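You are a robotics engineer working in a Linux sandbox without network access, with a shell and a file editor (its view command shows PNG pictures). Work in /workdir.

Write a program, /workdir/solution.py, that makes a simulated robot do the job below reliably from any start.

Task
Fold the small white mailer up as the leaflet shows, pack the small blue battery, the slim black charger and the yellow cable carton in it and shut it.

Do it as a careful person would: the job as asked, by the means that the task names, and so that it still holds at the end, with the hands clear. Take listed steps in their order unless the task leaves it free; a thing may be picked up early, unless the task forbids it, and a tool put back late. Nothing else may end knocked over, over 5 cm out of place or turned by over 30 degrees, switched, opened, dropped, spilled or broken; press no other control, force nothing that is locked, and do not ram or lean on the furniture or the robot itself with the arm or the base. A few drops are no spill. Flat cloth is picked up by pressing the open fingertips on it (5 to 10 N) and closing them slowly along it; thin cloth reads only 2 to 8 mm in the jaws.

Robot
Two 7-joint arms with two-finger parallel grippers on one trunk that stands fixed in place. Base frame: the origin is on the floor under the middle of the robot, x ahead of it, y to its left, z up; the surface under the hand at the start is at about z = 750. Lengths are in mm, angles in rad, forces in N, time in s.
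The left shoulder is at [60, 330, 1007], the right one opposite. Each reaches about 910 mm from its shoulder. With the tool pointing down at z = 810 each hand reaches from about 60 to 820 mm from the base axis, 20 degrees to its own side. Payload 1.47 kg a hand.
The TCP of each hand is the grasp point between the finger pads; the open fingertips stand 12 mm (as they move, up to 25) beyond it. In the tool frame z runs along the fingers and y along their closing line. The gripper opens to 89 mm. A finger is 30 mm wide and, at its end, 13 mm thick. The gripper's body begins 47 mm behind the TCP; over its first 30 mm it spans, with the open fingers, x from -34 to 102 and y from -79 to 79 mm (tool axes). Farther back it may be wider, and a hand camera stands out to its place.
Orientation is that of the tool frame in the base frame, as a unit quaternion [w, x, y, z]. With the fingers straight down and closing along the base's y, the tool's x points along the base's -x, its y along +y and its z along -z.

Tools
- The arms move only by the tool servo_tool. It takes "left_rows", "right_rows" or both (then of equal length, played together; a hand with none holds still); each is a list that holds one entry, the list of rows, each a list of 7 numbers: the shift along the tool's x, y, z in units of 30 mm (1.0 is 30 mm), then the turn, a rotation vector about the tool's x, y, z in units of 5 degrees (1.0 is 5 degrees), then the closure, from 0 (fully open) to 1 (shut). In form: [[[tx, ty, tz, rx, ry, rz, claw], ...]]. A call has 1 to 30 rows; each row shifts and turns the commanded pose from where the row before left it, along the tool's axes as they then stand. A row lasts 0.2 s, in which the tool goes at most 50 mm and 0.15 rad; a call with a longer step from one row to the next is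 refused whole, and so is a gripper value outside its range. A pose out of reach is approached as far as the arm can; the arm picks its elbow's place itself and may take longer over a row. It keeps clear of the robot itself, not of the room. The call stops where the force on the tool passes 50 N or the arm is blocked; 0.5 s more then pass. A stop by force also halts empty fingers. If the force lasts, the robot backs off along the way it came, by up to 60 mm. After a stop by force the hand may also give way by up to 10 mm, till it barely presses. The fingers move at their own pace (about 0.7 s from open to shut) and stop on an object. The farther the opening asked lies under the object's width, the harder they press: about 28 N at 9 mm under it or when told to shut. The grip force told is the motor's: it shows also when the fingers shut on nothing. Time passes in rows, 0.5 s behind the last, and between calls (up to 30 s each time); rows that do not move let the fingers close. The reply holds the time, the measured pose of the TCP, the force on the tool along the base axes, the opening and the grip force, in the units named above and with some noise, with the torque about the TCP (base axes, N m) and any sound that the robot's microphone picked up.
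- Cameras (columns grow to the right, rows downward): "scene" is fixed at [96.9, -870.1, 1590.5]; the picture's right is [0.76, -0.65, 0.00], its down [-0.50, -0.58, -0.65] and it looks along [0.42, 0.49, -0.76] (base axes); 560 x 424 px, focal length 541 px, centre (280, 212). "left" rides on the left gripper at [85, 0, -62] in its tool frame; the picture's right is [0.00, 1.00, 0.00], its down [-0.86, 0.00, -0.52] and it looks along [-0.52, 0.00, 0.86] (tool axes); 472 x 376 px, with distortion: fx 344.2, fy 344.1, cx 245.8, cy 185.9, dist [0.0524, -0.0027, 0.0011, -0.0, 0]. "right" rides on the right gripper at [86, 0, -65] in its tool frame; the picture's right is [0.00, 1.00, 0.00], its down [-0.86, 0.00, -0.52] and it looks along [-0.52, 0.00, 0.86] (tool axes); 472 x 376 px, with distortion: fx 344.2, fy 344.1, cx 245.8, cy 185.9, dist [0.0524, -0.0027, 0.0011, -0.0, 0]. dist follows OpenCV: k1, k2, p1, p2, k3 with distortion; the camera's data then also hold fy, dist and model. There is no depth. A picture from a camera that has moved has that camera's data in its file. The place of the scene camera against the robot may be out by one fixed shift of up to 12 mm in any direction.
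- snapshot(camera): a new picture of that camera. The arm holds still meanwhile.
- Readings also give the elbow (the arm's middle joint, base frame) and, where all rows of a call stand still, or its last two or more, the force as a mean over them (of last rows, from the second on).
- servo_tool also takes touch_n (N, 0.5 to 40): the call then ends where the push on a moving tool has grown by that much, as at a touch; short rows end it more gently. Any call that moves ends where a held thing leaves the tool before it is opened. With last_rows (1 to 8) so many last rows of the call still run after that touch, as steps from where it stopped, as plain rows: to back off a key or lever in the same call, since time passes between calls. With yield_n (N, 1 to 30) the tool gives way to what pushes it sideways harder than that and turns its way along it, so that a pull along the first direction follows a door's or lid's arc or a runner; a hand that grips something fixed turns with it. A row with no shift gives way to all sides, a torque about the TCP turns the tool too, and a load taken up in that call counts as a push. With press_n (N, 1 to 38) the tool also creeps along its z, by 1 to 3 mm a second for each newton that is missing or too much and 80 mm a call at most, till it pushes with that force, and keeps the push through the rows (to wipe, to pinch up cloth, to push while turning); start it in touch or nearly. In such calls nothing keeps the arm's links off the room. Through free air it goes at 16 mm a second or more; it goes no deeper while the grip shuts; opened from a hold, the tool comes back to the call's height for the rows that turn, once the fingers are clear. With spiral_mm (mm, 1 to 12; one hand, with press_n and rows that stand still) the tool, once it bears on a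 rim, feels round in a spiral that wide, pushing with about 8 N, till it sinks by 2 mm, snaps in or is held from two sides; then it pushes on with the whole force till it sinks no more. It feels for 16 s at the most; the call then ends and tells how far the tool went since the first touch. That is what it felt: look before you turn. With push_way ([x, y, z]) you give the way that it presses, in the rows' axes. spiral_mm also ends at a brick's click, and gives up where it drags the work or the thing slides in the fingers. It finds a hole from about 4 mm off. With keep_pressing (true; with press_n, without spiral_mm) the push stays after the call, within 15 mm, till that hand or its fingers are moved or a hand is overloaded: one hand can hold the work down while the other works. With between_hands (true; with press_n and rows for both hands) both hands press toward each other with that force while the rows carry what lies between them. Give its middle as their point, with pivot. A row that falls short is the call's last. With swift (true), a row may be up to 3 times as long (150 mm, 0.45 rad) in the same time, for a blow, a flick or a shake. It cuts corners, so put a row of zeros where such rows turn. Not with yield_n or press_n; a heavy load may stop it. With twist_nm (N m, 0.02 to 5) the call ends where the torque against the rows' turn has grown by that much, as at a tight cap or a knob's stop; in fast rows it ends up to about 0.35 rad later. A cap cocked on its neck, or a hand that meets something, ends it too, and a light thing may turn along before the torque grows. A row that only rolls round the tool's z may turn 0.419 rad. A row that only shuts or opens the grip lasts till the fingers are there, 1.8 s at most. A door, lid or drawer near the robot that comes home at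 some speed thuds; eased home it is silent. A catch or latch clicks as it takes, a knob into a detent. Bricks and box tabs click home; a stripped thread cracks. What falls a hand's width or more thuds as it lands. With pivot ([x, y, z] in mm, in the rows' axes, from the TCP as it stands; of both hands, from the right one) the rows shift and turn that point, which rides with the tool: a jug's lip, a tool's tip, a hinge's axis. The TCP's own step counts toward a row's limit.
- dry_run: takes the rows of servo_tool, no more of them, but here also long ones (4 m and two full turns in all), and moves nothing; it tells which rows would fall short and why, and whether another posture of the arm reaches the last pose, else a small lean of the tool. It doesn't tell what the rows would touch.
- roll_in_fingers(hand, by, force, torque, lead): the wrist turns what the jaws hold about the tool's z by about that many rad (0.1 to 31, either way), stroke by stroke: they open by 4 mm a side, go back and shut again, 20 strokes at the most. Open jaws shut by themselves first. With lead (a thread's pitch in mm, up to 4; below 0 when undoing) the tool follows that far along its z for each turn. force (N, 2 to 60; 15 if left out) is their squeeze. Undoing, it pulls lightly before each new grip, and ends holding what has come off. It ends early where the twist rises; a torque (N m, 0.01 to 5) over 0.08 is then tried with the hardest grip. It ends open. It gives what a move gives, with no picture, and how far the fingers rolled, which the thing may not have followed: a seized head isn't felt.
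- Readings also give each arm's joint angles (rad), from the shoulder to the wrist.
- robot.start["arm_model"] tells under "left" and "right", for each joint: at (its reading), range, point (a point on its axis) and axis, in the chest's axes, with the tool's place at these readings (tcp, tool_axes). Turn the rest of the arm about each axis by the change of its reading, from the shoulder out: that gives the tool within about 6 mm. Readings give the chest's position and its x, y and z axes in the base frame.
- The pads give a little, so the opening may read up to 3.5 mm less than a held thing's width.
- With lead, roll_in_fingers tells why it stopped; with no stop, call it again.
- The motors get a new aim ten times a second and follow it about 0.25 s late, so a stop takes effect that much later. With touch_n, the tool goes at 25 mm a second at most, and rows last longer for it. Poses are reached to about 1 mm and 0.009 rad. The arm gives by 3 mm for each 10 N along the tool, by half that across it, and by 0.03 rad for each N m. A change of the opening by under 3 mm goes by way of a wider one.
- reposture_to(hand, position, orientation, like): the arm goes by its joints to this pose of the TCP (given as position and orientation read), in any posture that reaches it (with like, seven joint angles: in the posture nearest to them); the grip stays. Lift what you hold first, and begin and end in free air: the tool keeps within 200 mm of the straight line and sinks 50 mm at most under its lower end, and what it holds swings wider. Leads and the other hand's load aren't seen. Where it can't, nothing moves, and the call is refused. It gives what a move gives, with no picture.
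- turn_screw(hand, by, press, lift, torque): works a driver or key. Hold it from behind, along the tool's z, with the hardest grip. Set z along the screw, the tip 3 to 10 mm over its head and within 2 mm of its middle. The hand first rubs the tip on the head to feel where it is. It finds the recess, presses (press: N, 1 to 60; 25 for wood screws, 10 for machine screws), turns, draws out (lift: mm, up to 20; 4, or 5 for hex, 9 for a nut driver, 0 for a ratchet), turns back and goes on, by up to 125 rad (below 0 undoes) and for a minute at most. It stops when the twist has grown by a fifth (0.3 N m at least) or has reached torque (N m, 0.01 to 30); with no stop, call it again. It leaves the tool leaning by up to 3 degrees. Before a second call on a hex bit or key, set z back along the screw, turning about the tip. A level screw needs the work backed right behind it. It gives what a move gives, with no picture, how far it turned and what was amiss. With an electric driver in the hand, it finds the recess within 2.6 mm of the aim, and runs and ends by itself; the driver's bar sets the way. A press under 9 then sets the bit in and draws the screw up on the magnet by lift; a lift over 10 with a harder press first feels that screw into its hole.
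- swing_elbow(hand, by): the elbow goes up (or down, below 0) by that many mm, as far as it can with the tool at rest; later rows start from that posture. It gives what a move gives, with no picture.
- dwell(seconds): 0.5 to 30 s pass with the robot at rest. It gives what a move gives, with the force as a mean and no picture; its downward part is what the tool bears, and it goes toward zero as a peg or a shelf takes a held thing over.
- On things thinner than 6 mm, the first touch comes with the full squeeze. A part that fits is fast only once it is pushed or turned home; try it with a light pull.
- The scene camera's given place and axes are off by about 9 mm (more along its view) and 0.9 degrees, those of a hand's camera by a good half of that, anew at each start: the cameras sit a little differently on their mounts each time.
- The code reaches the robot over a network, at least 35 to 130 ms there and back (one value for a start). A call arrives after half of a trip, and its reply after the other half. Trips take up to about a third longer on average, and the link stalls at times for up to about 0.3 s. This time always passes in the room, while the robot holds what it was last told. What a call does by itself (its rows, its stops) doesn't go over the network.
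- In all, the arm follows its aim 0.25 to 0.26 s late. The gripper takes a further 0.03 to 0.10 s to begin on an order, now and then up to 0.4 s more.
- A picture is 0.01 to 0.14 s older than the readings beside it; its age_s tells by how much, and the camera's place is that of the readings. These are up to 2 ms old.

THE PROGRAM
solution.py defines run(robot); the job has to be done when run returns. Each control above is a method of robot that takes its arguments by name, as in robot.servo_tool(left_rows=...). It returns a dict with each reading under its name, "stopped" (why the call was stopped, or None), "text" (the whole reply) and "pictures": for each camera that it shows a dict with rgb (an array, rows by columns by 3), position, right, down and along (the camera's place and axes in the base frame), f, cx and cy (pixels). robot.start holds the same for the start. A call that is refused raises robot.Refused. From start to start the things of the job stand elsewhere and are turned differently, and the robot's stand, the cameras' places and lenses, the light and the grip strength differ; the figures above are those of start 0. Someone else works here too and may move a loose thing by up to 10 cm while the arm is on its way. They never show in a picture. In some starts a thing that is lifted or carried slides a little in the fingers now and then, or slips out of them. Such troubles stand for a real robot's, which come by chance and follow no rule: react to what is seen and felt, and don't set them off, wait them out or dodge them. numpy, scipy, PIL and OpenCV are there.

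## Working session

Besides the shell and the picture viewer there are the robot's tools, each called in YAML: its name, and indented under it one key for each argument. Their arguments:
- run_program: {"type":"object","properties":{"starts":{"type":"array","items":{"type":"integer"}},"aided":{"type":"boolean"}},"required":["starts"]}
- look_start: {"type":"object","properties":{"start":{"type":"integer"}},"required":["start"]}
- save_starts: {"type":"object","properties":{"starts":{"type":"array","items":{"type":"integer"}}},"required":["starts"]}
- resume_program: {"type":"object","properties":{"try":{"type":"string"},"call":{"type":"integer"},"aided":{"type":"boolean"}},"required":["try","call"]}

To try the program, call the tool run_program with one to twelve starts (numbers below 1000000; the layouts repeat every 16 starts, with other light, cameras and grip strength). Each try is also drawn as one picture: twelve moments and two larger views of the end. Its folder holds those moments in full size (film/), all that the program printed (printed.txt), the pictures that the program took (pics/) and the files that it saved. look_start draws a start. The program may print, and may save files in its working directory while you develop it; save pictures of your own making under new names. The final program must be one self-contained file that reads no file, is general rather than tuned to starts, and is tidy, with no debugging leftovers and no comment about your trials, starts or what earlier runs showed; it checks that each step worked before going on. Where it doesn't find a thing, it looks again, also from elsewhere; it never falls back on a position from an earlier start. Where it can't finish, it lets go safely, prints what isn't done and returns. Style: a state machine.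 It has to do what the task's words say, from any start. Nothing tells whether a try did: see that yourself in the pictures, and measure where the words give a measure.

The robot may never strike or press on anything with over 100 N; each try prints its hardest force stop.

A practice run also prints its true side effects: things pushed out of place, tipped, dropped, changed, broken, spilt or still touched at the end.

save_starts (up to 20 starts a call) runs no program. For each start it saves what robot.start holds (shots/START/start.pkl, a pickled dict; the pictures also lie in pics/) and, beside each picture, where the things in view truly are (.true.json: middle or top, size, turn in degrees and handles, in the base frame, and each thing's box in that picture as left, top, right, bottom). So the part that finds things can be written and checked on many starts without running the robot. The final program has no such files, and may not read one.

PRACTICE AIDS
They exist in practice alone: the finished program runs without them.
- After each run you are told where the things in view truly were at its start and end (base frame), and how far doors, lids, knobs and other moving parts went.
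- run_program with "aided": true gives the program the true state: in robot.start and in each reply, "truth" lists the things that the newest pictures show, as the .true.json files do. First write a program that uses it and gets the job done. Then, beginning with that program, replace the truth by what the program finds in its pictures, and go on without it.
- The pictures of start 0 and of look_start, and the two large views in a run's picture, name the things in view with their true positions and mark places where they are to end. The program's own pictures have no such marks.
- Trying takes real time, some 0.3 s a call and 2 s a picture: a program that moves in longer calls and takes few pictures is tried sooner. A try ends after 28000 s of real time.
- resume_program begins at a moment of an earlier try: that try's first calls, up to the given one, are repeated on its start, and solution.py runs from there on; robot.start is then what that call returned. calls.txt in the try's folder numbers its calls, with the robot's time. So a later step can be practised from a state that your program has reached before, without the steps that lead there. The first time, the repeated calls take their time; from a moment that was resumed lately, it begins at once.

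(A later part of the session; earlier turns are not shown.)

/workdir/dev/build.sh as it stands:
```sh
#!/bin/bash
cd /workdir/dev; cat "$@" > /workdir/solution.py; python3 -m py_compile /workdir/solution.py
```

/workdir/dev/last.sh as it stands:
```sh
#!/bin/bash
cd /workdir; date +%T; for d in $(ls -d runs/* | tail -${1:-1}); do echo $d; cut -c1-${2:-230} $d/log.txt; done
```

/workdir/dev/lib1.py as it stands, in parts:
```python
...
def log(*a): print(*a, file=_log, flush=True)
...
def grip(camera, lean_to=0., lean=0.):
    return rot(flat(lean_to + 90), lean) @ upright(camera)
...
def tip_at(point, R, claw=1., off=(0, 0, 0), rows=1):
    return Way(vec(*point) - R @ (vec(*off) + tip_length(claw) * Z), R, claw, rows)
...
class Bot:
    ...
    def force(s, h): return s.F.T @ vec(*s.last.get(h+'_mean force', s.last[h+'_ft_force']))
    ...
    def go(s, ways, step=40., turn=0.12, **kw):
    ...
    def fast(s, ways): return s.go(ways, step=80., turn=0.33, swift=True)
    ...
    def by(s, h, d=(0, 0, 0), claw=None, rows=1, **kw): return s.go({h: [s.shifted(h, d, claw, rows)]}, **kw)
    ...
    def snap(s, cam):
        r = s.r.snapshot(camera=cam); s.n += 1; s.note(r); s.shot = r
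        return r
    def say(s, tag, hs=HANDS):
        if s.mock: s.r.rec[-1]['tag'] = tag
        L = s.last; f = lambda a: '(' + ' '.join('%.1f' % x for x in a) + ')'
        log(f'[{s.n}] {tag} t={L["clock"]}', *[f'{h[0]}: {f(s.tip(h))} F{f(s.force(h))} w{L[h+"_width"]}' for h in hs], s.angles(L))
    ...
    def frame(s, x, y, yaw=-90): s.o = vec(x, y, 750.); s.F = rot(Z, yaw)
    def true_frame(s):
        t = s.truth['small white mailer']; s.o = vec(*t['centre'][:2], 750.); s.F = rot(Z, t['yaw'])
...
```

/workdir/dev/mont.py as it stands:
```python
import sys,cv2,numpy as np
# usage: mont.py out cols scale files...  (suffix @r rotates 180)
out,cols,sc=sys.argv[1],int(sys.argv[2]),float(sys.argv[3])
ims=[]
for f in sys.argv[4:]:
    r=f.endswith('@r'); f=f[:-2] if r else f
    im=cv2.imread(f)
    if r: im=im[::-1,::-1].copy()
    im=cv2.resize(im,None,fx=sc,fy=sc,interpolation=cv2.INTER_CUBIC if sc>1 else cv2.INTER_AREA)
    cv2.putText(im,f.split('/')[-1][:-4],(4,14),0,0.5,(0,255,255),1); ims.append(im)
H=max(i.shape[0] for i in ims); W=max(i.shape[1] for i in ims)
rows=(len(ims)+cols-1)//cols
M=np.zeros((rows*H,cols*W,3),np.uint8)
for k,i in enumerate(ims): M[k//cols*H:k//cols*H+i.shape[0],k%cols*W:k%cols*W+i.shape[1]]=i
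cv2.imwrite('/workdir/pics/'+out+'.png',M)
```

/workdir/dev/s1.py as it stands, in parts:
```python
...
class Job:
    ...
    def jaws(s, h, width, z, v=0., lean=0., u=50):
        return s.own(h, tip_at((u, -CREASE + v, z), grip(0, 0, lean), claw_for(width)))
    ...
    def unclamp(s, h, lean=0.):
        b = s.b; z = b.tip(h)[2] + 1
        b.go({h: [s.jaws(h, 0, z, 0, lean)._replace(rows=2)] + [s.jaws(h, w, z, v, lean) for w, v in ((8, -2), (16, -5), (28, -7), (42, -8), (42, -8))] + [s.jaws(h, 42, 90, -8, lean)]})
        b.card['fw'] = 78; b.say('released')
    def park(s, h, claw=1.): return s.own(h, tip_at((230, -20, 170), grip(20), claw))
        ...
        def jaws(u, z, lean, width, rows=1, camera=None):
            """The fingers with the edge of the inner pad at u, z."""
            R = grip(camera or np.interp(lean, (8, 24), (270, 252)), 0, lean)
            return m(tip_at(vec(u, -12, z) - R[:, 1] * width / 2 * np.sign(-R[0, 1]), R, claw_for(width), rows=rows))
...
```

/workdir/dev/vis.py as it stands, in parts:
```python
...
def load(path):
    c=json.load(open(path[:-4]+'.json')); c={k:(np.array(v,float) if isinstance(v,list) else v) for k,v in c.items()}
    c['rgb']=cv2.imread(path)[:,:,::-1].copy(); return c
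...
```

```bash
cd /workdir && dev/last.sh 1 260 | tail -28
```

```text
[13] behind t=114.5 l: (-117.4 -93.6 24.7) F(0.9 -0.5 0.5) w0.0 r: (50.0 -51.4 7.9) F(3.3 -1.8 18.7) w2.8 lfe=-11 fw=86 rfe=-11 lwt=-1 bw=83 rbe=-17 M=[0. 0. 2.] y-90 t0
[14] ear 48 t=116.1 l: (-113.4 -37.5 26.7) F(-1.1 -0.3 -0.1) w0.0 r: (49.9 -51.3 7.7) F(1.8 -1.6 18.7) w3.0 lfe=50 fw=86 rfe=-11 lwt=-1 lbe=-17 bw=83 rbe=-17 M=[0. 1. 2.] y-90 t0
[15] ear 96 t=117.7 l: (-89.5 -18.4 27.2) F(-0.8 -1.3 0.1) w0.0 r: (49.9 -51.3 7.7) F(1.5 -1.3 17.7) w3.0 lfe=97 fw=86 rfe=-11 lwt=-1 lbe=-17 bw=83 rbe=-17 M=[0. 1. 2.] y-90 t0
[16] ear 152 t=119.3 l: (-66.0 -30.4 26.4) F(-0.4 1.6 1.8) w0.0 r: (49.9 -51.3 7.6) F(3.1 -1.1 17.8) w2.8 lfe=155 fw=86 rfe=-11 lwt=-1 lbe=-17 bw=83 rbe=-17 M=[0. 1. 2.] y-90 t0
[17] ear 174 t=120.9 l: (-62.3 -34.5 27.2) F(-1.4 1.2 -0.7) w0.0 r: (49.9 -51.6 7.6) F(2.3 -1.6 18.0) w3.0 lfe=172 fw=86 rfe=-11 lwt=-1 lbe=-17 bw=83 rbe=-17 M=[0. 0. 2.] y-90 t0
[18] rest t=123.1 l: (-144.2 -20.8 27.7) F(-0.3 0.4 0.0) w0.0 r: (49.8 -51.6 7.5) F(3.1 -1.6 17.3) w3.0 lwt=-1 fw=86 rfe=-11 lfe=89 lbe=-17 bw=83 rbe=-17 M=[-1.  0.  2.] y-89 t0
[20] behind t=124.9 l: (-118.5 90.9 27.1) F(-0.6 -0.4 -0.1) w0.0 r: (49.8 -51.5 7.4) F(2.3 -0.9 18.6) w3.0 lbe=-17 fw=86 rfe=-11 lwt=-1 bw=83 rbe=-17 lfe=89 M=[-1.  0.  2.] y-90 t0
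[21] ear 48 t=126.5 l: (-118.9 37.6 26.1) F(-6.0 6.3 1.4) w0.0 r: (50.0 -52.3 7.4) F(3.2 -1.4 16.3) w3.0 lbe=28 fw=86 rfe=-11 low=-1 lfe=89 bw=97 rbe=-17 M=[-2. -2.  2.] y-88 t1
[22] ear 96 t=128.2 l: (-88.1 15.3 22.9) F(-1.0 -0.1 0.0) w0.0 r: (52.7 -53.1 6.1) F(4.5 -4.8 18.4) w2.9 lbe=92 fw=86 lfe=89 lwt=1 rfe=-11 row=1 bw=91 rbe=-17 M=[ 3. -2.  2.] y-90 t0
[23] ear 152 t=129.9 l: (-60.2 31.7 23.3) F(-0.6 -0.2 0.0) w0.0 r: (52.5 -52.8 6.1) F(5.8 -5.0 21.2) w3.0 lbe=146 fw=86 rfe=-11 lfe=89 lwt=1 row=1 bw=74 l=1 M=[ 3. -1.  2.] y-90 t0
[24] ear 174 t=131.5 l: (-51.7 47.2 24.8) F(-1.7 -4.6 0.9) w0.0 r: (52.0 -50.8 6.0) F(3.9 -1.5 17.5) w3.0 lbe=172 fw=86 rfe=-11 lfe=89 bw=66 lwt=1 row=1 l=1 M=[4. 3. 2.] y-92 t0
[25] rest t=133.5 l: (-143.7 17.2 24.2) F(0.8 -0.7 0.2) w0.0 r: (51.6 -51.6 5.8) F(2.9 -0.2 15.2) w3.0 lwt=1 fw=86 rfe=-11 lbe=90 row=1 lfe=89 bw=67 rbe=-15 M=[2. 1. 2.] y-90 t0
[26] stood t=136.5 l: (-111.5 54.9 105.3) F(-0.7 0.6 -0.6) w0.0 r: (51.5 -51.7 5.8) F(4.2 -1.1 15.3) w2.8 llw=8 fw=86 rfe=-11 row=1 lbe=90 bw=93 rbe=-15 lwt=1 lfe=89 M=[ 2. -0.  2.] y-90 t1
[27] rest t=138.3 l: (-168.7 88.3 104.7) F(0.9 -0.0 -0.3) w0.0 r: (51.4 -51.7 5.8) F(2.4 -0.5 15.0) w2.8 fw=86 rfe=-11 row=1 llw=1 bw=88 rbe=-15 lfe=89 lbe=90 lwt=1 M=[ 2. -0.  2.] y-90 t0
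[28] aloft t=141.4 l: (-252.4 -18.9 18.9) F(-0.9 -0.3 -0.5) w0.0 r: (54.2 -50.9 17.1) F(-0.2 0.2 0.5) w2.8 fw=85 rfe=-11 row=7 rwt=2 bw=85 rbe=-15 lwt=1 lfe=89 riw=1 l=1 M=[ 4.  1. 20.] y-90 t10
[29] under t=142.4 l: (-206.0 -17.1 18.0) F(0.5 0.3 0.8) w0.0 r: (54.0 -50.7 17.1) F(-0.4 -1.0 0.5) w2.8 fw=85 rfe=-11 lwt=1 row=7 rwt=2 bw=85 rbe=-15 lfe=89 riw=1 M=[ 4.  1. 21.] y-90 t10
[30] lifted t=144.0 l: (-195.4 -17.8 43.3) F(-0.2 0.9 -1.0) w0.0 r: (52.3 -50.7 10.5) F(-0.1 -0.5 0.6) w2.8 liw=6 fw=83 rfe=-11 lwt=7 row=1 low=22 rwt=1 bw=84 rbe=-15 lfe=89 lbe=90 riw=1 M=[2. 1. 4.] y-90 t3
[31] held t=145.2 l: (-199.0 -15.2 43.3) F(-0.7 -0.4 -0.9) w0.0 r: (50.5 -51.8 5.8) F(1.6 -0.7 4.2) w3.1 liw=6 fw=86 rfe=-11 lwt=7 row=1 low=23 rwt=1 bw=84 rbe=-15 lfe=89 lbe=90 riw=1 M=[1. 0. 2.] y-90 t0
[32] raised t=147.5 l: (-91.1 -19.6 96.4) F(-0.2 -1.2 -0.1) w0.0 r: (50.6 -51.9 5.9) F(0.1 -0.1 5.2) w2.6 liw=6 fw=86 lwt=6 rfe=-11 lfe=89 low=89 llw=1 row=1 lbe=90 rwt=1 bw=84 rbe=-15 M=[ 1. -1.  2.] y-90 t0
[33] turned t=151.5 l: (-97.4 -11.8 96.4) F(-0.9 0.2 0.6) w0.0 r: (50.6 -51.9 5.8) F(1.1 -0.3 5.6) w2.6 liw=4 fw=86 rfe=-11 lwt=4 llw=1 low=90 row=1 lfe=89 lbe=90 rwt=1 bw=84 rbe=-15 M=[ 1. -1.  2.] y-90 t0
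[34] opened t=154.4 l: (-78.1 -19.5 73.5) F(-1.2 0.0 1.1) w47.9 r: (50.7 -51.7 5.8) F(1.4 -1.0 6.3) w2.6 lwt=53 liw=10 fw=86 rfe=-11 lfe=90 low=90 lbe=90 llw=1 row=1 rwt=1 bw=84 l=1 M=[ 1. -1.  1.] y-90 t0
[35] over t=155.8 l: (-69.9 -17.1 58.4) F(-1.1 -0.6 1.1) w47.4 r: (50.7 -51.7 5.8) F(1.4 -1.0 5.9) w2.6 lwt=83 liw=9 lfe=90 low=90 fw=86 rfe=-11 lbe=90 llw=1 row=1 bw=84 l=1 rwt=1 M=[ 1. -1.  1.] y-90 t0
[36] over t=157.4 l: (-66.1 -13.0 41.2) F(1.2 0.5 1.9) w48.1 r: (50.7 -51.7 5.7) F(1.4 -0.9 6.5) w2.6 lwt=92 liw=26 low=90 lfe=90 fw=86 rfe=-11 lbe=90 row=1 llw=1 bw=84 l=1 rwt=1 M=[ 1. -1.  1.] y-90 t0
[37] over t=159.7 l: (-79.3 -12.7 23.9) F(3.1 -0.3 2.1) w22.6 r: (50.2 -52.0 5.7) F(-3.1 0.4 3.8) w2.6 liw=69 lwt=94 low=89 lfe=89 lbe=89 fw=86 rfe=-11 row=1 llw=1 bw=84 rwt=1 l=1 M=[ 1. -1.  1.] y-89 t0
[38] squeezed t=160.7 l: (-80.7 -12.2 24.1) F(4.0 -1.4 4.2) w20.1 r: (49.5 -51.7 5.3) F(-3.2 0.7 2.1) w2.6 liw=78 lwt=87 low=89 lfe=89 lbe=89 fw=86 rfe=-11 row=1 llw=1 bw=84 rwt=1 rbe=-15 M=[-0. -1.  1.] y-90 t0
[39] squeezed t=162.6 l: (-84.4 -11.5 24.9) F(-0.1 -1.8 6.6) w9.2 r: (49.9 -51.6 5.5) F(-2.1 1.1 2.4) w3.2 liw=110 lwt=70 low=90 lfe=90 lbe=90 fw=86 rfe=-11 row=1 llw=1 bw=84 rwt=1 rbe=-15 M=[1. 0. 1.] y-90 t0
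[40] opened t=164.9 l: (-81.4 -10.6 23.9) F(-0.9 0.5 0.2) w34.3 r: (50.8 -52.0 5.4) F(-1.0 -0.4 3.7) w2.8 liw=104 low=90 lwt=75 lfe=89 lbe=89 fw=86 rfe=-11 row=1 llw=1 bw=84 rwt=1 rbe=-15 M=[ 1. -1.  1.] y-90 t0
[41] clear t=166.3 l: (-80.9 -9.7 133.1) F(0.4 -0.4 0.4) w34.3 r: (50.9 -52.0 5.4) F(-1.3 -0.1 4.0) w2.8 fw=86 rfe=-11 llw=1 row=1 lwt=75 l=1 tf=1 rwt=1 bw=84 liw=104 low=90 rbe=-15 M=[ 1. -1.  2.] y-90 t0
```

```bash
cd /workdir && ls runs/053_start8 runs/053_start8/pics runs/053_start8/film; tail -8 runs/053_start8/calls.txt; cat runs/053_start8/printed.txt | head; python3 - <<'E'
import json,glob
t=json.load(open(sorted(glob.glob('/workdir/shots/8/pics/*scene*.true.json'))[0]))
for x in (t if isinstance(t,list) else t['things']): 
    if 'mailer' in x['name']: print({k:v for k,v in x.items() if k!='box'})
E
```

```text
runs/053_start8:
calls.txt
film
film.png
log.txt
pics
printed.txt
solution.py

runs/053_start8/film:
00_100s.png
01_106s.png
02_113s.png
03_113s.png
04_119s.png
05_127s.png
06_134s.png
07_141s.png
08_152s.png
09_152s.png
10_160s.png
11_166s.png

runs/053_start8/pics:
136_left.json
136_left.png
101 155.8 s servo_tool
102 157.4 s servo_tool
103 159.7 s servo_tool
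104 160.7 s servo_tool
105 162.6 s servo_tool
106 164.9 s servo_tool
107 166.3 s servo_tool
108 166.4 s snapshot
{'name': 'small white mailer', 'centre': [484.0, 35.0, 751.0], 'size': [176.0, 103.0, 3.0], 'yaw': -89.0, 'tilt': 0, 'foot_top_z': [750.0, 753.0]}
{'name': 'small white mailer inside', 'top': [488.0, 35.0, 753.0], 'size': [132.0, 76.0], 'yaw': -89.0}
{'name': 'small white mailer left front ear', 'centre': [401.0, 141.0, 751.0], 'handles': [[404.0, 158.0, 751.0]], 'moves': 'turns', 'axis': [1.0, 0.01, 0.0], 'pivot': [399.0, 119.0, 751.0], 'now': -0.0, 'shut_open': [90.0, 0.0]}
{'name': 'small white mailer left outer wall', 'centre': [482.0, 155.0, 751.0], 'moves': 'turns', 'axis': [1.0, 0.01, 0.0], 'pivot': [482.0, 123.0, 751.0], 'now': -0.0, 'shut_open': [90.0, 0.0]}
{'name': 'small white mailer left wall top', 'centre': [482.0, 190.0, 751.0], 'moves': 'turns', 'axis': [1.0, 0.01, 0.0], 'pivot': [482.0, 186.0, 751.0], 'now': -0.0, 'shut_open': [90.0, 0.0]}
{'name': 'small white mailer left inner wall', 'centre': [481.0, 224.0, 751.0], 'handles': [[481.0, 247.0, 751.0]], 'moves': 'turns', 'axis': [1.0, 0.01, 0.0], 'pivot': [482.0, 193.0, 751.0], 'now': 0.0, 'shut_open': [90.0, 0.0]}
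{'name': 'small white mailer front wall', 'centre': [401.0, 34.0, 751.0], 'moves': 'turns', 'axis': [-0.01, 1.0, 0.0], 'pivot': [432.0, 34.0, 751.0], 'now': 0.0, 'shut_open': [90.0, 0.0]}
{'name': 'small white mailer left back ear', 'centre': [564.0, 143.0, 751.0], 'handles': [[560.0, 160.0, 751.0]], 'moves': 'turns', 'axis': [1.0, 0.01, 0.0], 'pivot': [566.0, 121.0, 751.0], 'now': 0.0, 'shut_open': [90.0, 0.0]}
{'name': 'small white mailer right inner wall', 'centre': [486.0, -154.0, 751.0], 'handles': [[486.0, -177.0, 751.0]], 'moves': 'turns', 'axis': [-1.0, -0.01, 0.0], 'pivot': [485.0, -123.0, 751.0], 'now': 0.0, 'shut_open': [90.0, 0.0]}
{'name': 'small white mailer right wall top', 'centre': [485.0, -120.0, 751.0], 'moves': 'turns', 'axis': [-1.0, -0.01, 0.0], 'pivot': [485.0, -116.0, 751.0], 'now': -0.0, 'shut_open': [90.0, 0.0]}
{'name': 'small white mailer back wall', 'centre': [567.0, 36.0, 751.0], 'moves': 'turns', 'axis': [0.01, -1.0, 0.0], 'pivot': [535.0, 35.0, 751.0], 'now': -0.0, 'shut_open': [90.0, 0.0]}
{'name': 'small white mailer right front ear', 'centre': [403.0, -74.0, 751.0], 'handles': [[407.0, -90.0, 751.0]], 'moves': 'turns', 'axis': [-1.0, -0.01, 0.0], 'pivot': [401.0, -51.0, 751.0], 'now': -0.0, 'shut_open': [90.0, 0.0]}
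{'name': 'small white mailer right outer wall', 'centre': [485.0, -85.0, 751.0], 'moves': 'turns', 'axis': [-1.0, -0.01, 0.0], 'pivot': [485.0, -53.0, 751.0], 'now': -0.0, 'shut_open': [90.0, 0.0]}
```

View /workdir/runs/053_start8/film.png

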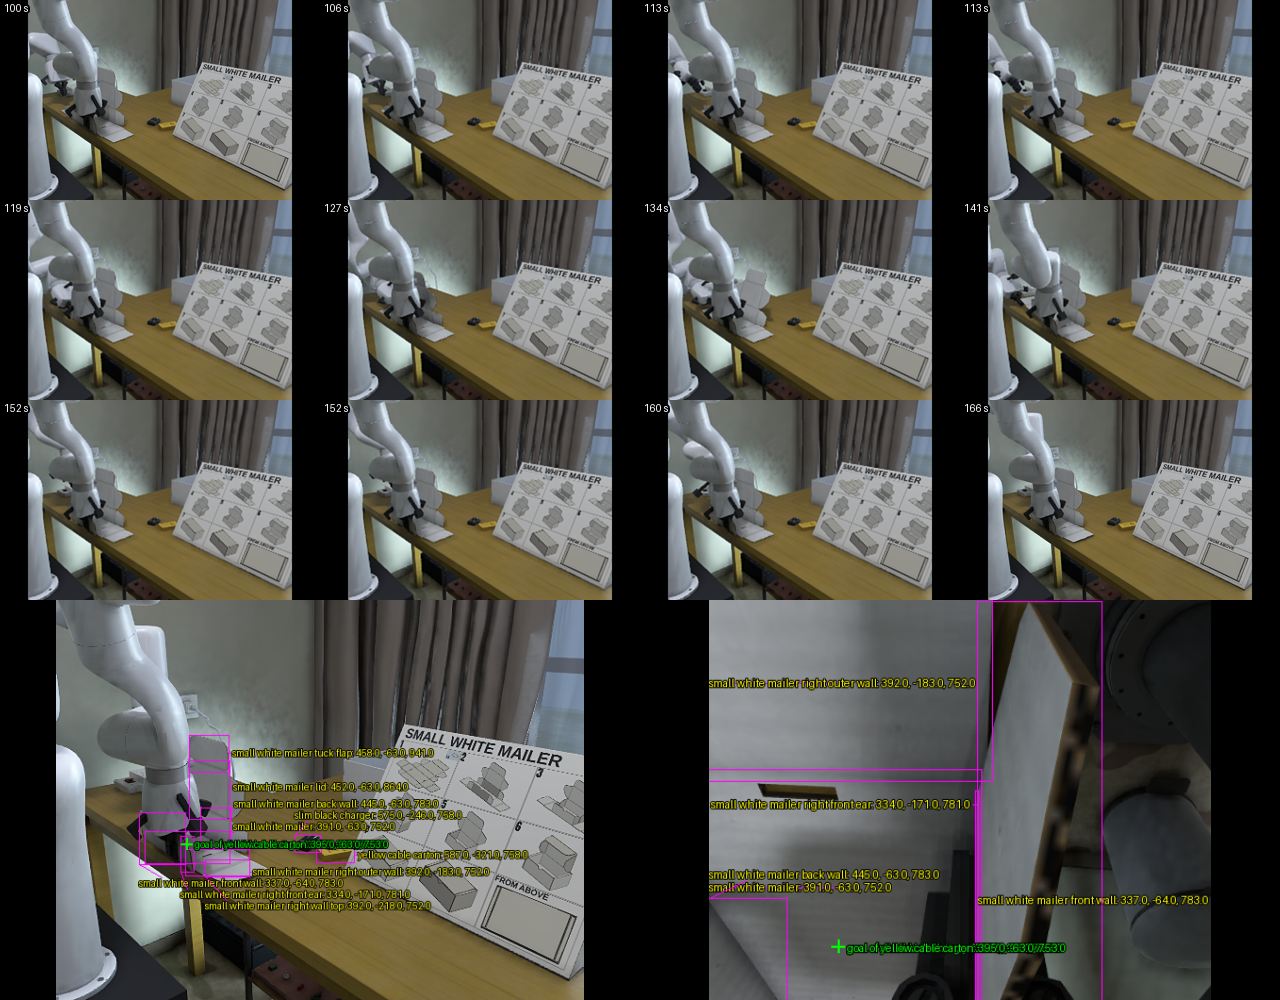

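```bash
cd /workdir && python3 dev/mont.py a 1 2 runs/053_start8/pics/136_left.png; grep -n "fake\|sound" -i runs/053_start8/log.txt | head
```

```text
(no output)
```

View /workdir/pics/a.png

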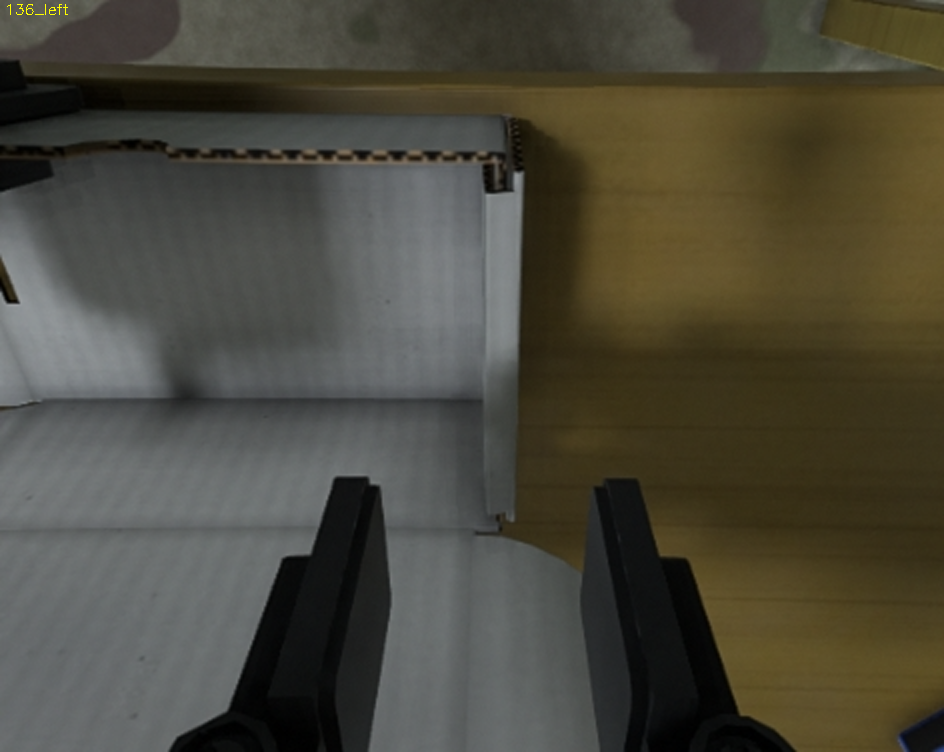

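```bash
cd /workdir
cat > dev/r1.py <<'E'
def run(robot):
    j = Job(robot); b = j.b; W, H = 'right', 'left'
    try:
        b.frame(391, -63); b.card.update(fw=86, bw=84, low=90, lwt=90, liw=90, lfe=90, lbe=90)
        if b.mock: b.fast({W: [j.jaws(W, 0, 8)], H: [tip_at((-81, -10, 133), grip(270))]})
        else: b.true_frame()
        b.say('start'); R = grip(270)
        b.go({H: [tip_at((-85, -10, 100), R), tip_at((-85, -10, 76), R, rows=2)]}); b.say('over')
        for i in range(8):
            b.by(H, (0, 0, -3), rows=2); b.say('press'); log(b.last['text'][-200:].replace('\n', ' | ') if i == 0 else '')
            if b.force(H)[2] > 22: break
        b.by(H, (0, 0, 40), rows=3); b.say('up')
        b.go({H: [tip_at((-110, -10, 110), grip(180, 180, 10), 0.5)]})
        j.unclamp(W); b.go({W: [j.park(W)]})
        b.go({H: [tip_at((-95, 0, 75), grip(0, 0, 5), 0.)]}, ) if 0 else None
        b.go({W: [tip_at((40, -5, 110), grip(0, 0, 15), 0.)]}); b.snap(W); b.say('look')
    except (RuntimeError, AssertionError) as e: log('ABORT', e)
E
dev/build.sh lib1.py s1.py r1.py && python3 dev/mock.py | cut -c1-200
```

```text
1 start t4 hh-3 lj7=-145    r:tf/cam-14 r:tf/arm-2
2 over t5 hh10   
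3 press t6 hh10   
4 press t7 hh10    l:liw/pad4 l:low/pad4 l:lwt/pad4
5 press t8 hh10    l:liw/pad1 l:low/pad1 l:lwt/pad1
6 press t9 hh10    l:liw/pad-2 l:low/pad-2 l:lwt/pad-2
7 press t10 hh11    l:liw/pad-5 l:lwt/pad-5 l:low/pad-5 l:liw/back3 l:low/back3 l:lwt/back3
8 press t11 hh12    l:liw/pad-5 l:lwt/pad-5 l:low/pad-5 l:liw/back0 l:low/back0 l:lwt/back0
9 press t12 hh14    l:liw/pad-5 l:lwt/pad-5 l:low/pad-5 l:liw/back-3 l:low/back-3 l:lwt/back-3
10 press t13 hh14    l:liw/pad-5 l:lwt/pad-5 l:liw/back-5 l:lwt/back-5 l:low/pad-5 l:low/back-5
11 up t14 hh10    l:liw/pad-1 l:low/pad-1 l:lwt/pad-1
12  t21 hh-12    l:tf/cam-16 l:tf/arm-5 l:tf/knuckle1 l:l/knuckle3
13  t23 hh53   
14 released t26     r:fw/back-1 r:fw/pad-1 r:fw/link-0 r:fw/heel0
15  t28    
16 look t29     r:tf/knuckle-7 r:tf/heel-5 r:l/heel-3 r:l/knuckle-1
```

resume_program:
  try: "053_start8"
  call: 107
  aided: true

```text
start 8: the program ran to its end; ended at 194 s after 19 calls; force stops 0; side effects: none; picture: runs/054_start8/film.png
truly, at the start (base frame, mm): small white mailer middle [484.0, 35.0, 751.0], turned -89.0 degrees; small blue battery middle [651.0, 280.0, 759.0], turned -34.0 degrees; small white mailer inside top [488.0, 35.0, 753.0], turned -89.0 degrees; slim black charger middle [575.0, -246.0, 758.0], turned 107.0 degrees; yellow cable carton middle [587.0, -321.0, 758.0], turned -111.0 degrees; small white mailer left front ear middle [401.0, 141.0, 751.0], turned to -0.0 degrees (shut 90.0, open 0.0); small white mailer left outer wall middle [482.0, 155.0, 751.0], turned to -0.0 degrees (shut 90.0, open 0.0); small white mailer left wall top middle [482.0, 190.0, 751.0], turned to -0.0 degrees (shut 90.0, open 0.0); small white mailer left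 inner wall middle [481.0, 224.0, 751.0], turned to 0.0 degrees (shut 90.0, open 0.0); small white mailer front wall middle [401.0, 34.0, 751.0], turned to 0.0 degrees (shut 90.0, open 0.0); small white mailer left back ear middle [564.0, 143.0, 751.0], turned to 0.0 degrees (shut 90.0, open 0.0); small white mailer right inner wall middle [486.0, -154.0, 751.0], turned to 0.0 degrees (shut 90.0, open 0.0); small white mailer right wall top middle [485.0, -120.0, 751.0], turned to -0.0 degrees (shut 90.0, open 0.0); small white mailer back wall middle [567.0, 36.0, 751.0], turned to -0.0 degrees (shut 90.0, open 0.0); small white mailer right front ear middle [403.0, -74.0, 751.0], turned to -0.0 degrees (shut 90.0, open 0.0); small white mailer right outer wall middle [485.0, -85.0, 751.0], turned to -0.0 degrees (shut 90.0, open 0.0)
truly, at the end (base frame, mm): small white mailer middle [394.0, -63.0, 751.0], turned -90.0 degrees; small white mailer inside top [398.0, -63.0, 753.0], turned -90.0 degrees; slim black charger middle [575.0, -246.0, 758.0], turned 107.0 degrees; yellow cable carton middle [587.0, -321.0, 758.0], turned -111.0 degrees; small white mailer left lid wing middle [465.0, 38.0, 862.0], turned to 1.3 degrees (shut 90.0, open 0.0); small white mailer lid middle [467.0, -62.0, 862.0], turned to 0.5 degrees (shut 90.0, open 0.0); small white mailer right lid wing middle [467.0, -162.0, 862.0], turned to 0.1 degrees (shut 90.0, open 0.0); small white mailer left front ear middle [359.0, 23.0, 785.0], turned to 86.6 degrees (shut 90.0, open 0.0); small white mailer front wall middle [337.0, -63.0, 782.0], turned to 80.2 degrees (shut 90.0, open 0.0); small white mailer left back ear middle [428.0, 23.0, 785.0], turned to 89.4 degrees (shut 90.0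, open 0.0); small white mailer left inner wall middle [393.0, 113.0, 786.0], turned to -0.3 degrees (shut 90.0, open 0.0); small white mailer back wall middle [452.0, -62.0, 783.0], turned to 78.9 degrees (shut 90.0, open 0.0); small white mailer right front ear middle [334.0, -170.0, 780.0], turned to -10.8 degrees (shut 90.0, open 0.0); small white mailer tuck flap middle [480.0, -62.0, 939.0], turned to 1.1 degrees (shut 90.0, open 0.0); small white mailer left wall top middle [393.0, 91.0, 761.0], turned to 42.5 degrees (shut 90.0, open 0.0); small white mailer left outer wall middle [393.0, 57.0, 755.0], turned to 6.2 degrees (shut 90.0, open 0.0)
truly, parts that move: small white mailer left front ear turns from 90 (shut) to 0 (open) degrees: -0 at the start, -10.9 to 172 on the way, 86.6 at the end; small white mailer left outer wall turns from 90 (shut) to 0 (open) degrees: -0 at the start, -1.3 to 21.9 on the way, 6.2 at the end; small white mailer left wall top turns from 90 (shut) to 0 (open) degrees: -0 at the start, -0.7 to 42.8 on the way, 42.5 at the end; small white mailer left inner wall turns from 90 (shut) to 0 (open) degrees: 0 at the start, -0.3 to 6.9 on the way, -0.3 at the end; small white mailer front wall turns from 90 (shut) to 0 (open) degrees: 0 at the start, 0 to 89.3 on the way, 80.2 at the end; small white mailer left back ear turns from 90 (shut) to 0 (open) degrees: 0 at the start, -16.9 to 172 on the way, 89.4 at the end; small white mailer right inner wall turns from 90 (shut) to 0 (open) degrees: 0 at the start, 0 to 1 on the way, 0.9 at the end; small white mailer right wall top turns from 90 (shut) to 0 (open) degrees: -0 at the start, -0 to 1.6 on the way, 1.1 at the end
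```

```bash
cd /workdir && dev/last.sh 1 300; python3 dev/mont.py a 1 2 $(ls -d runs/* | tail -1)/pics/*.png
```

```text
12:54:58
runs/054_start8
[0] start t=164.9 l: (-81.9 -10.6 133.7) F(-0.4 0.3 0.5) w33.9 r: (49.5 -51.6 5.8) F(-0.4 -0.5 5.8) w2.8 fw=86 rfe=-11 llw=1 row=1 l=1 tf=1 rwt=1 bw=84 rbe=-15 lfe=89 lbe=90 riw=1 M=[0. 0. 2.] y-90 t0
[1] over t=166.1 l: (-83.9 -11.5 75.5) F(0.5 0.2 -0.3) w0.1 r: (49.5 -51.6 6.0) F(0.2 -0.0 8.3) w2.8 fw=86 rfe=-11 lfe=89 llw=1 lbe=90 row=1 low=6 l=1 lwt=43 rwt=1 bw=84 M=[0. 0. 2.] y-90 t0
[2] press t=167.1 l: (-84.5 -11.5 72.5) F(0.1 0.1 0.1) w0.1 r: (49.5 -51.6 5.8) F(-0.7 -0.2 7.2) w2.8 fw=86 rfe=-11 lfe=89 llw=1 lbe=90 row=1 low=6 lwt=43 l=1 rwt=1 bw=84 M=[0. 0. 2.] y-90 t0
lbow: [96.9, -311.9, 1306.2] | left joints allow a turn about the tool's z of: [0.524, -6.109] | chest position: [-0.3, -0.0, 1007.0] | chest axes: [[1.0, 0.0, 0.0001], [0.0, 1.0, 0.0], [-0.0001, 0.0, 1.0]]
[3] press t=168.1 l: (-84.7 -11.7 70.4) F(0.4 -0.6 -1.1) w0.1 r: (49.5 -51.6 5.8) F(0.3 0.3 6.7) w2.8 fw=86 rfe=-11 lfe=89 lbe=90 llw=1 row=1 low=6 lwt=43 l=1 rwt=1 bw=84 M=[0. 0. 2.] y-90 t0

[4] press t=169.1 l: (-83.1 -11.9 67.5) F(-0.7 0.1 -0.3) w0.1 r: (49.5 -51.6 5.8) F(-0.5 -0.5 5.9) w2.8 fw=86 rfe=-11 lfe=89 lbe=90 llw=1 row=1 low=6 lwt=43 l=1 rwt=1 bw=84 M=[0. 0. 2.] y-90 t0

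[5] press t=170.0 l: (-83.7 -10.7 65.1) F(0.1 0.7 0.1) w0.1 r: (49.6 -51.6 5.8) F(-0.7 -0.2 5.9) w2.8 fw=86 rfe=-11 lfe=89 lbe=90 llw=1 row=1 low=6 lwt=43 l=1 rwt=1 bw=84 M=[0. 0. 2.] y-90 t0

[6] press t=171.0 l: (-84.8 -12.4 61.7) F(0.2 -0.2 0.3) w0.1 r: (49.5 -51.6 5.9) F(0.1 0.1 6.4) w2.8 fw=86 rfe=-11 lfe=89 lbe=90 llw=1 low=6 row=1 lwt=43 l=1 rwt=1 bw=84 M=[0. 0. 2.] y-90 t0

[7] press t=172.0 l: (-84.1 -11.6 59.3) F(0.8 -0.0 0.3) w0.1 r: (49.5 -51.6 5.9) F(-0.8 -0.5 6.9) w2.8 fw=86 lfe=89 rfe=-11 lbe=90 llw=1 low=6 row=1 lwt=43 l=1 bw=84 rwt=1 M=[0. 0. 2.] y-90 t0

[8] press t=173.0 l: (-82.8 -10.7 57.8) F(-0.4 0.7 3.6) w0.1 r: (49.6 -51.5 5.8) F(-0.1 0.6 6.3) w2.8 fw=86 lfe=91 rfe=-11 lbe=90 llw=1 low=6 row=1 lwt=43 l=1 bw=84 rwt=1 M=[0. 0. 1.] y-90 t0

[9] press t=174.0 l: (-82.8 -9.8 57.2) F(-0.4 -0.7 5.7) w0.1 r: (49.6 -51.5 5.8) F(-1.8 0.8 4.5) w2.8 fw=86 lfe=90 rfe=-11 lbe=90 llw=1 low=6 row=1 lwt=43 l=1 bw=84 rwt=1 M=[0. 0. 1.] y-90 t0

[10] up t=175.2 l: (-85.1 -11.3 91.3) F(0.7 0.4 -0.1) w0.1 r: (49.6 -51.6 5.8) F(0.2 0.1 6.2) w2.8 fw=86 rfe=-11 llw=1 lfe=87 row=1 lbe=90 l=1 low=6 rwt=1 bw=84 lwt=43 M=[0. 0. 2.] y-90 t0
[13] released t=187.2 l: (-109.8 -9.8 111.1) F(0.0 0.3 0.1) w44.7 r: (50.0 -60.1 90.1) F(0.1 -0.4 -0.3) w42.0 llw=1 fw=80 rfe=-11 lfe=87 lbe=89 lwt=42 low=6 bw=79 M=[0. 2. 1.] y-90 t0
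   swing right [  70. -379. 1301.]
   swing right [  -6. -413. 1285.]
[19] look t=193.6 l: (-109.9 -9.8 111.1) F(0.1 -0.4 0.0) w44.7 r: (41.1 -5.4 109.2) F(-0.3 -0.4 0.0) w89.0 llw=1 lfe=87 fw=80 lbe=89 bw=79 rfe=-11 tf=1 lwt=42 low=6 M=[0. 2. 1.] y-90 t0
```

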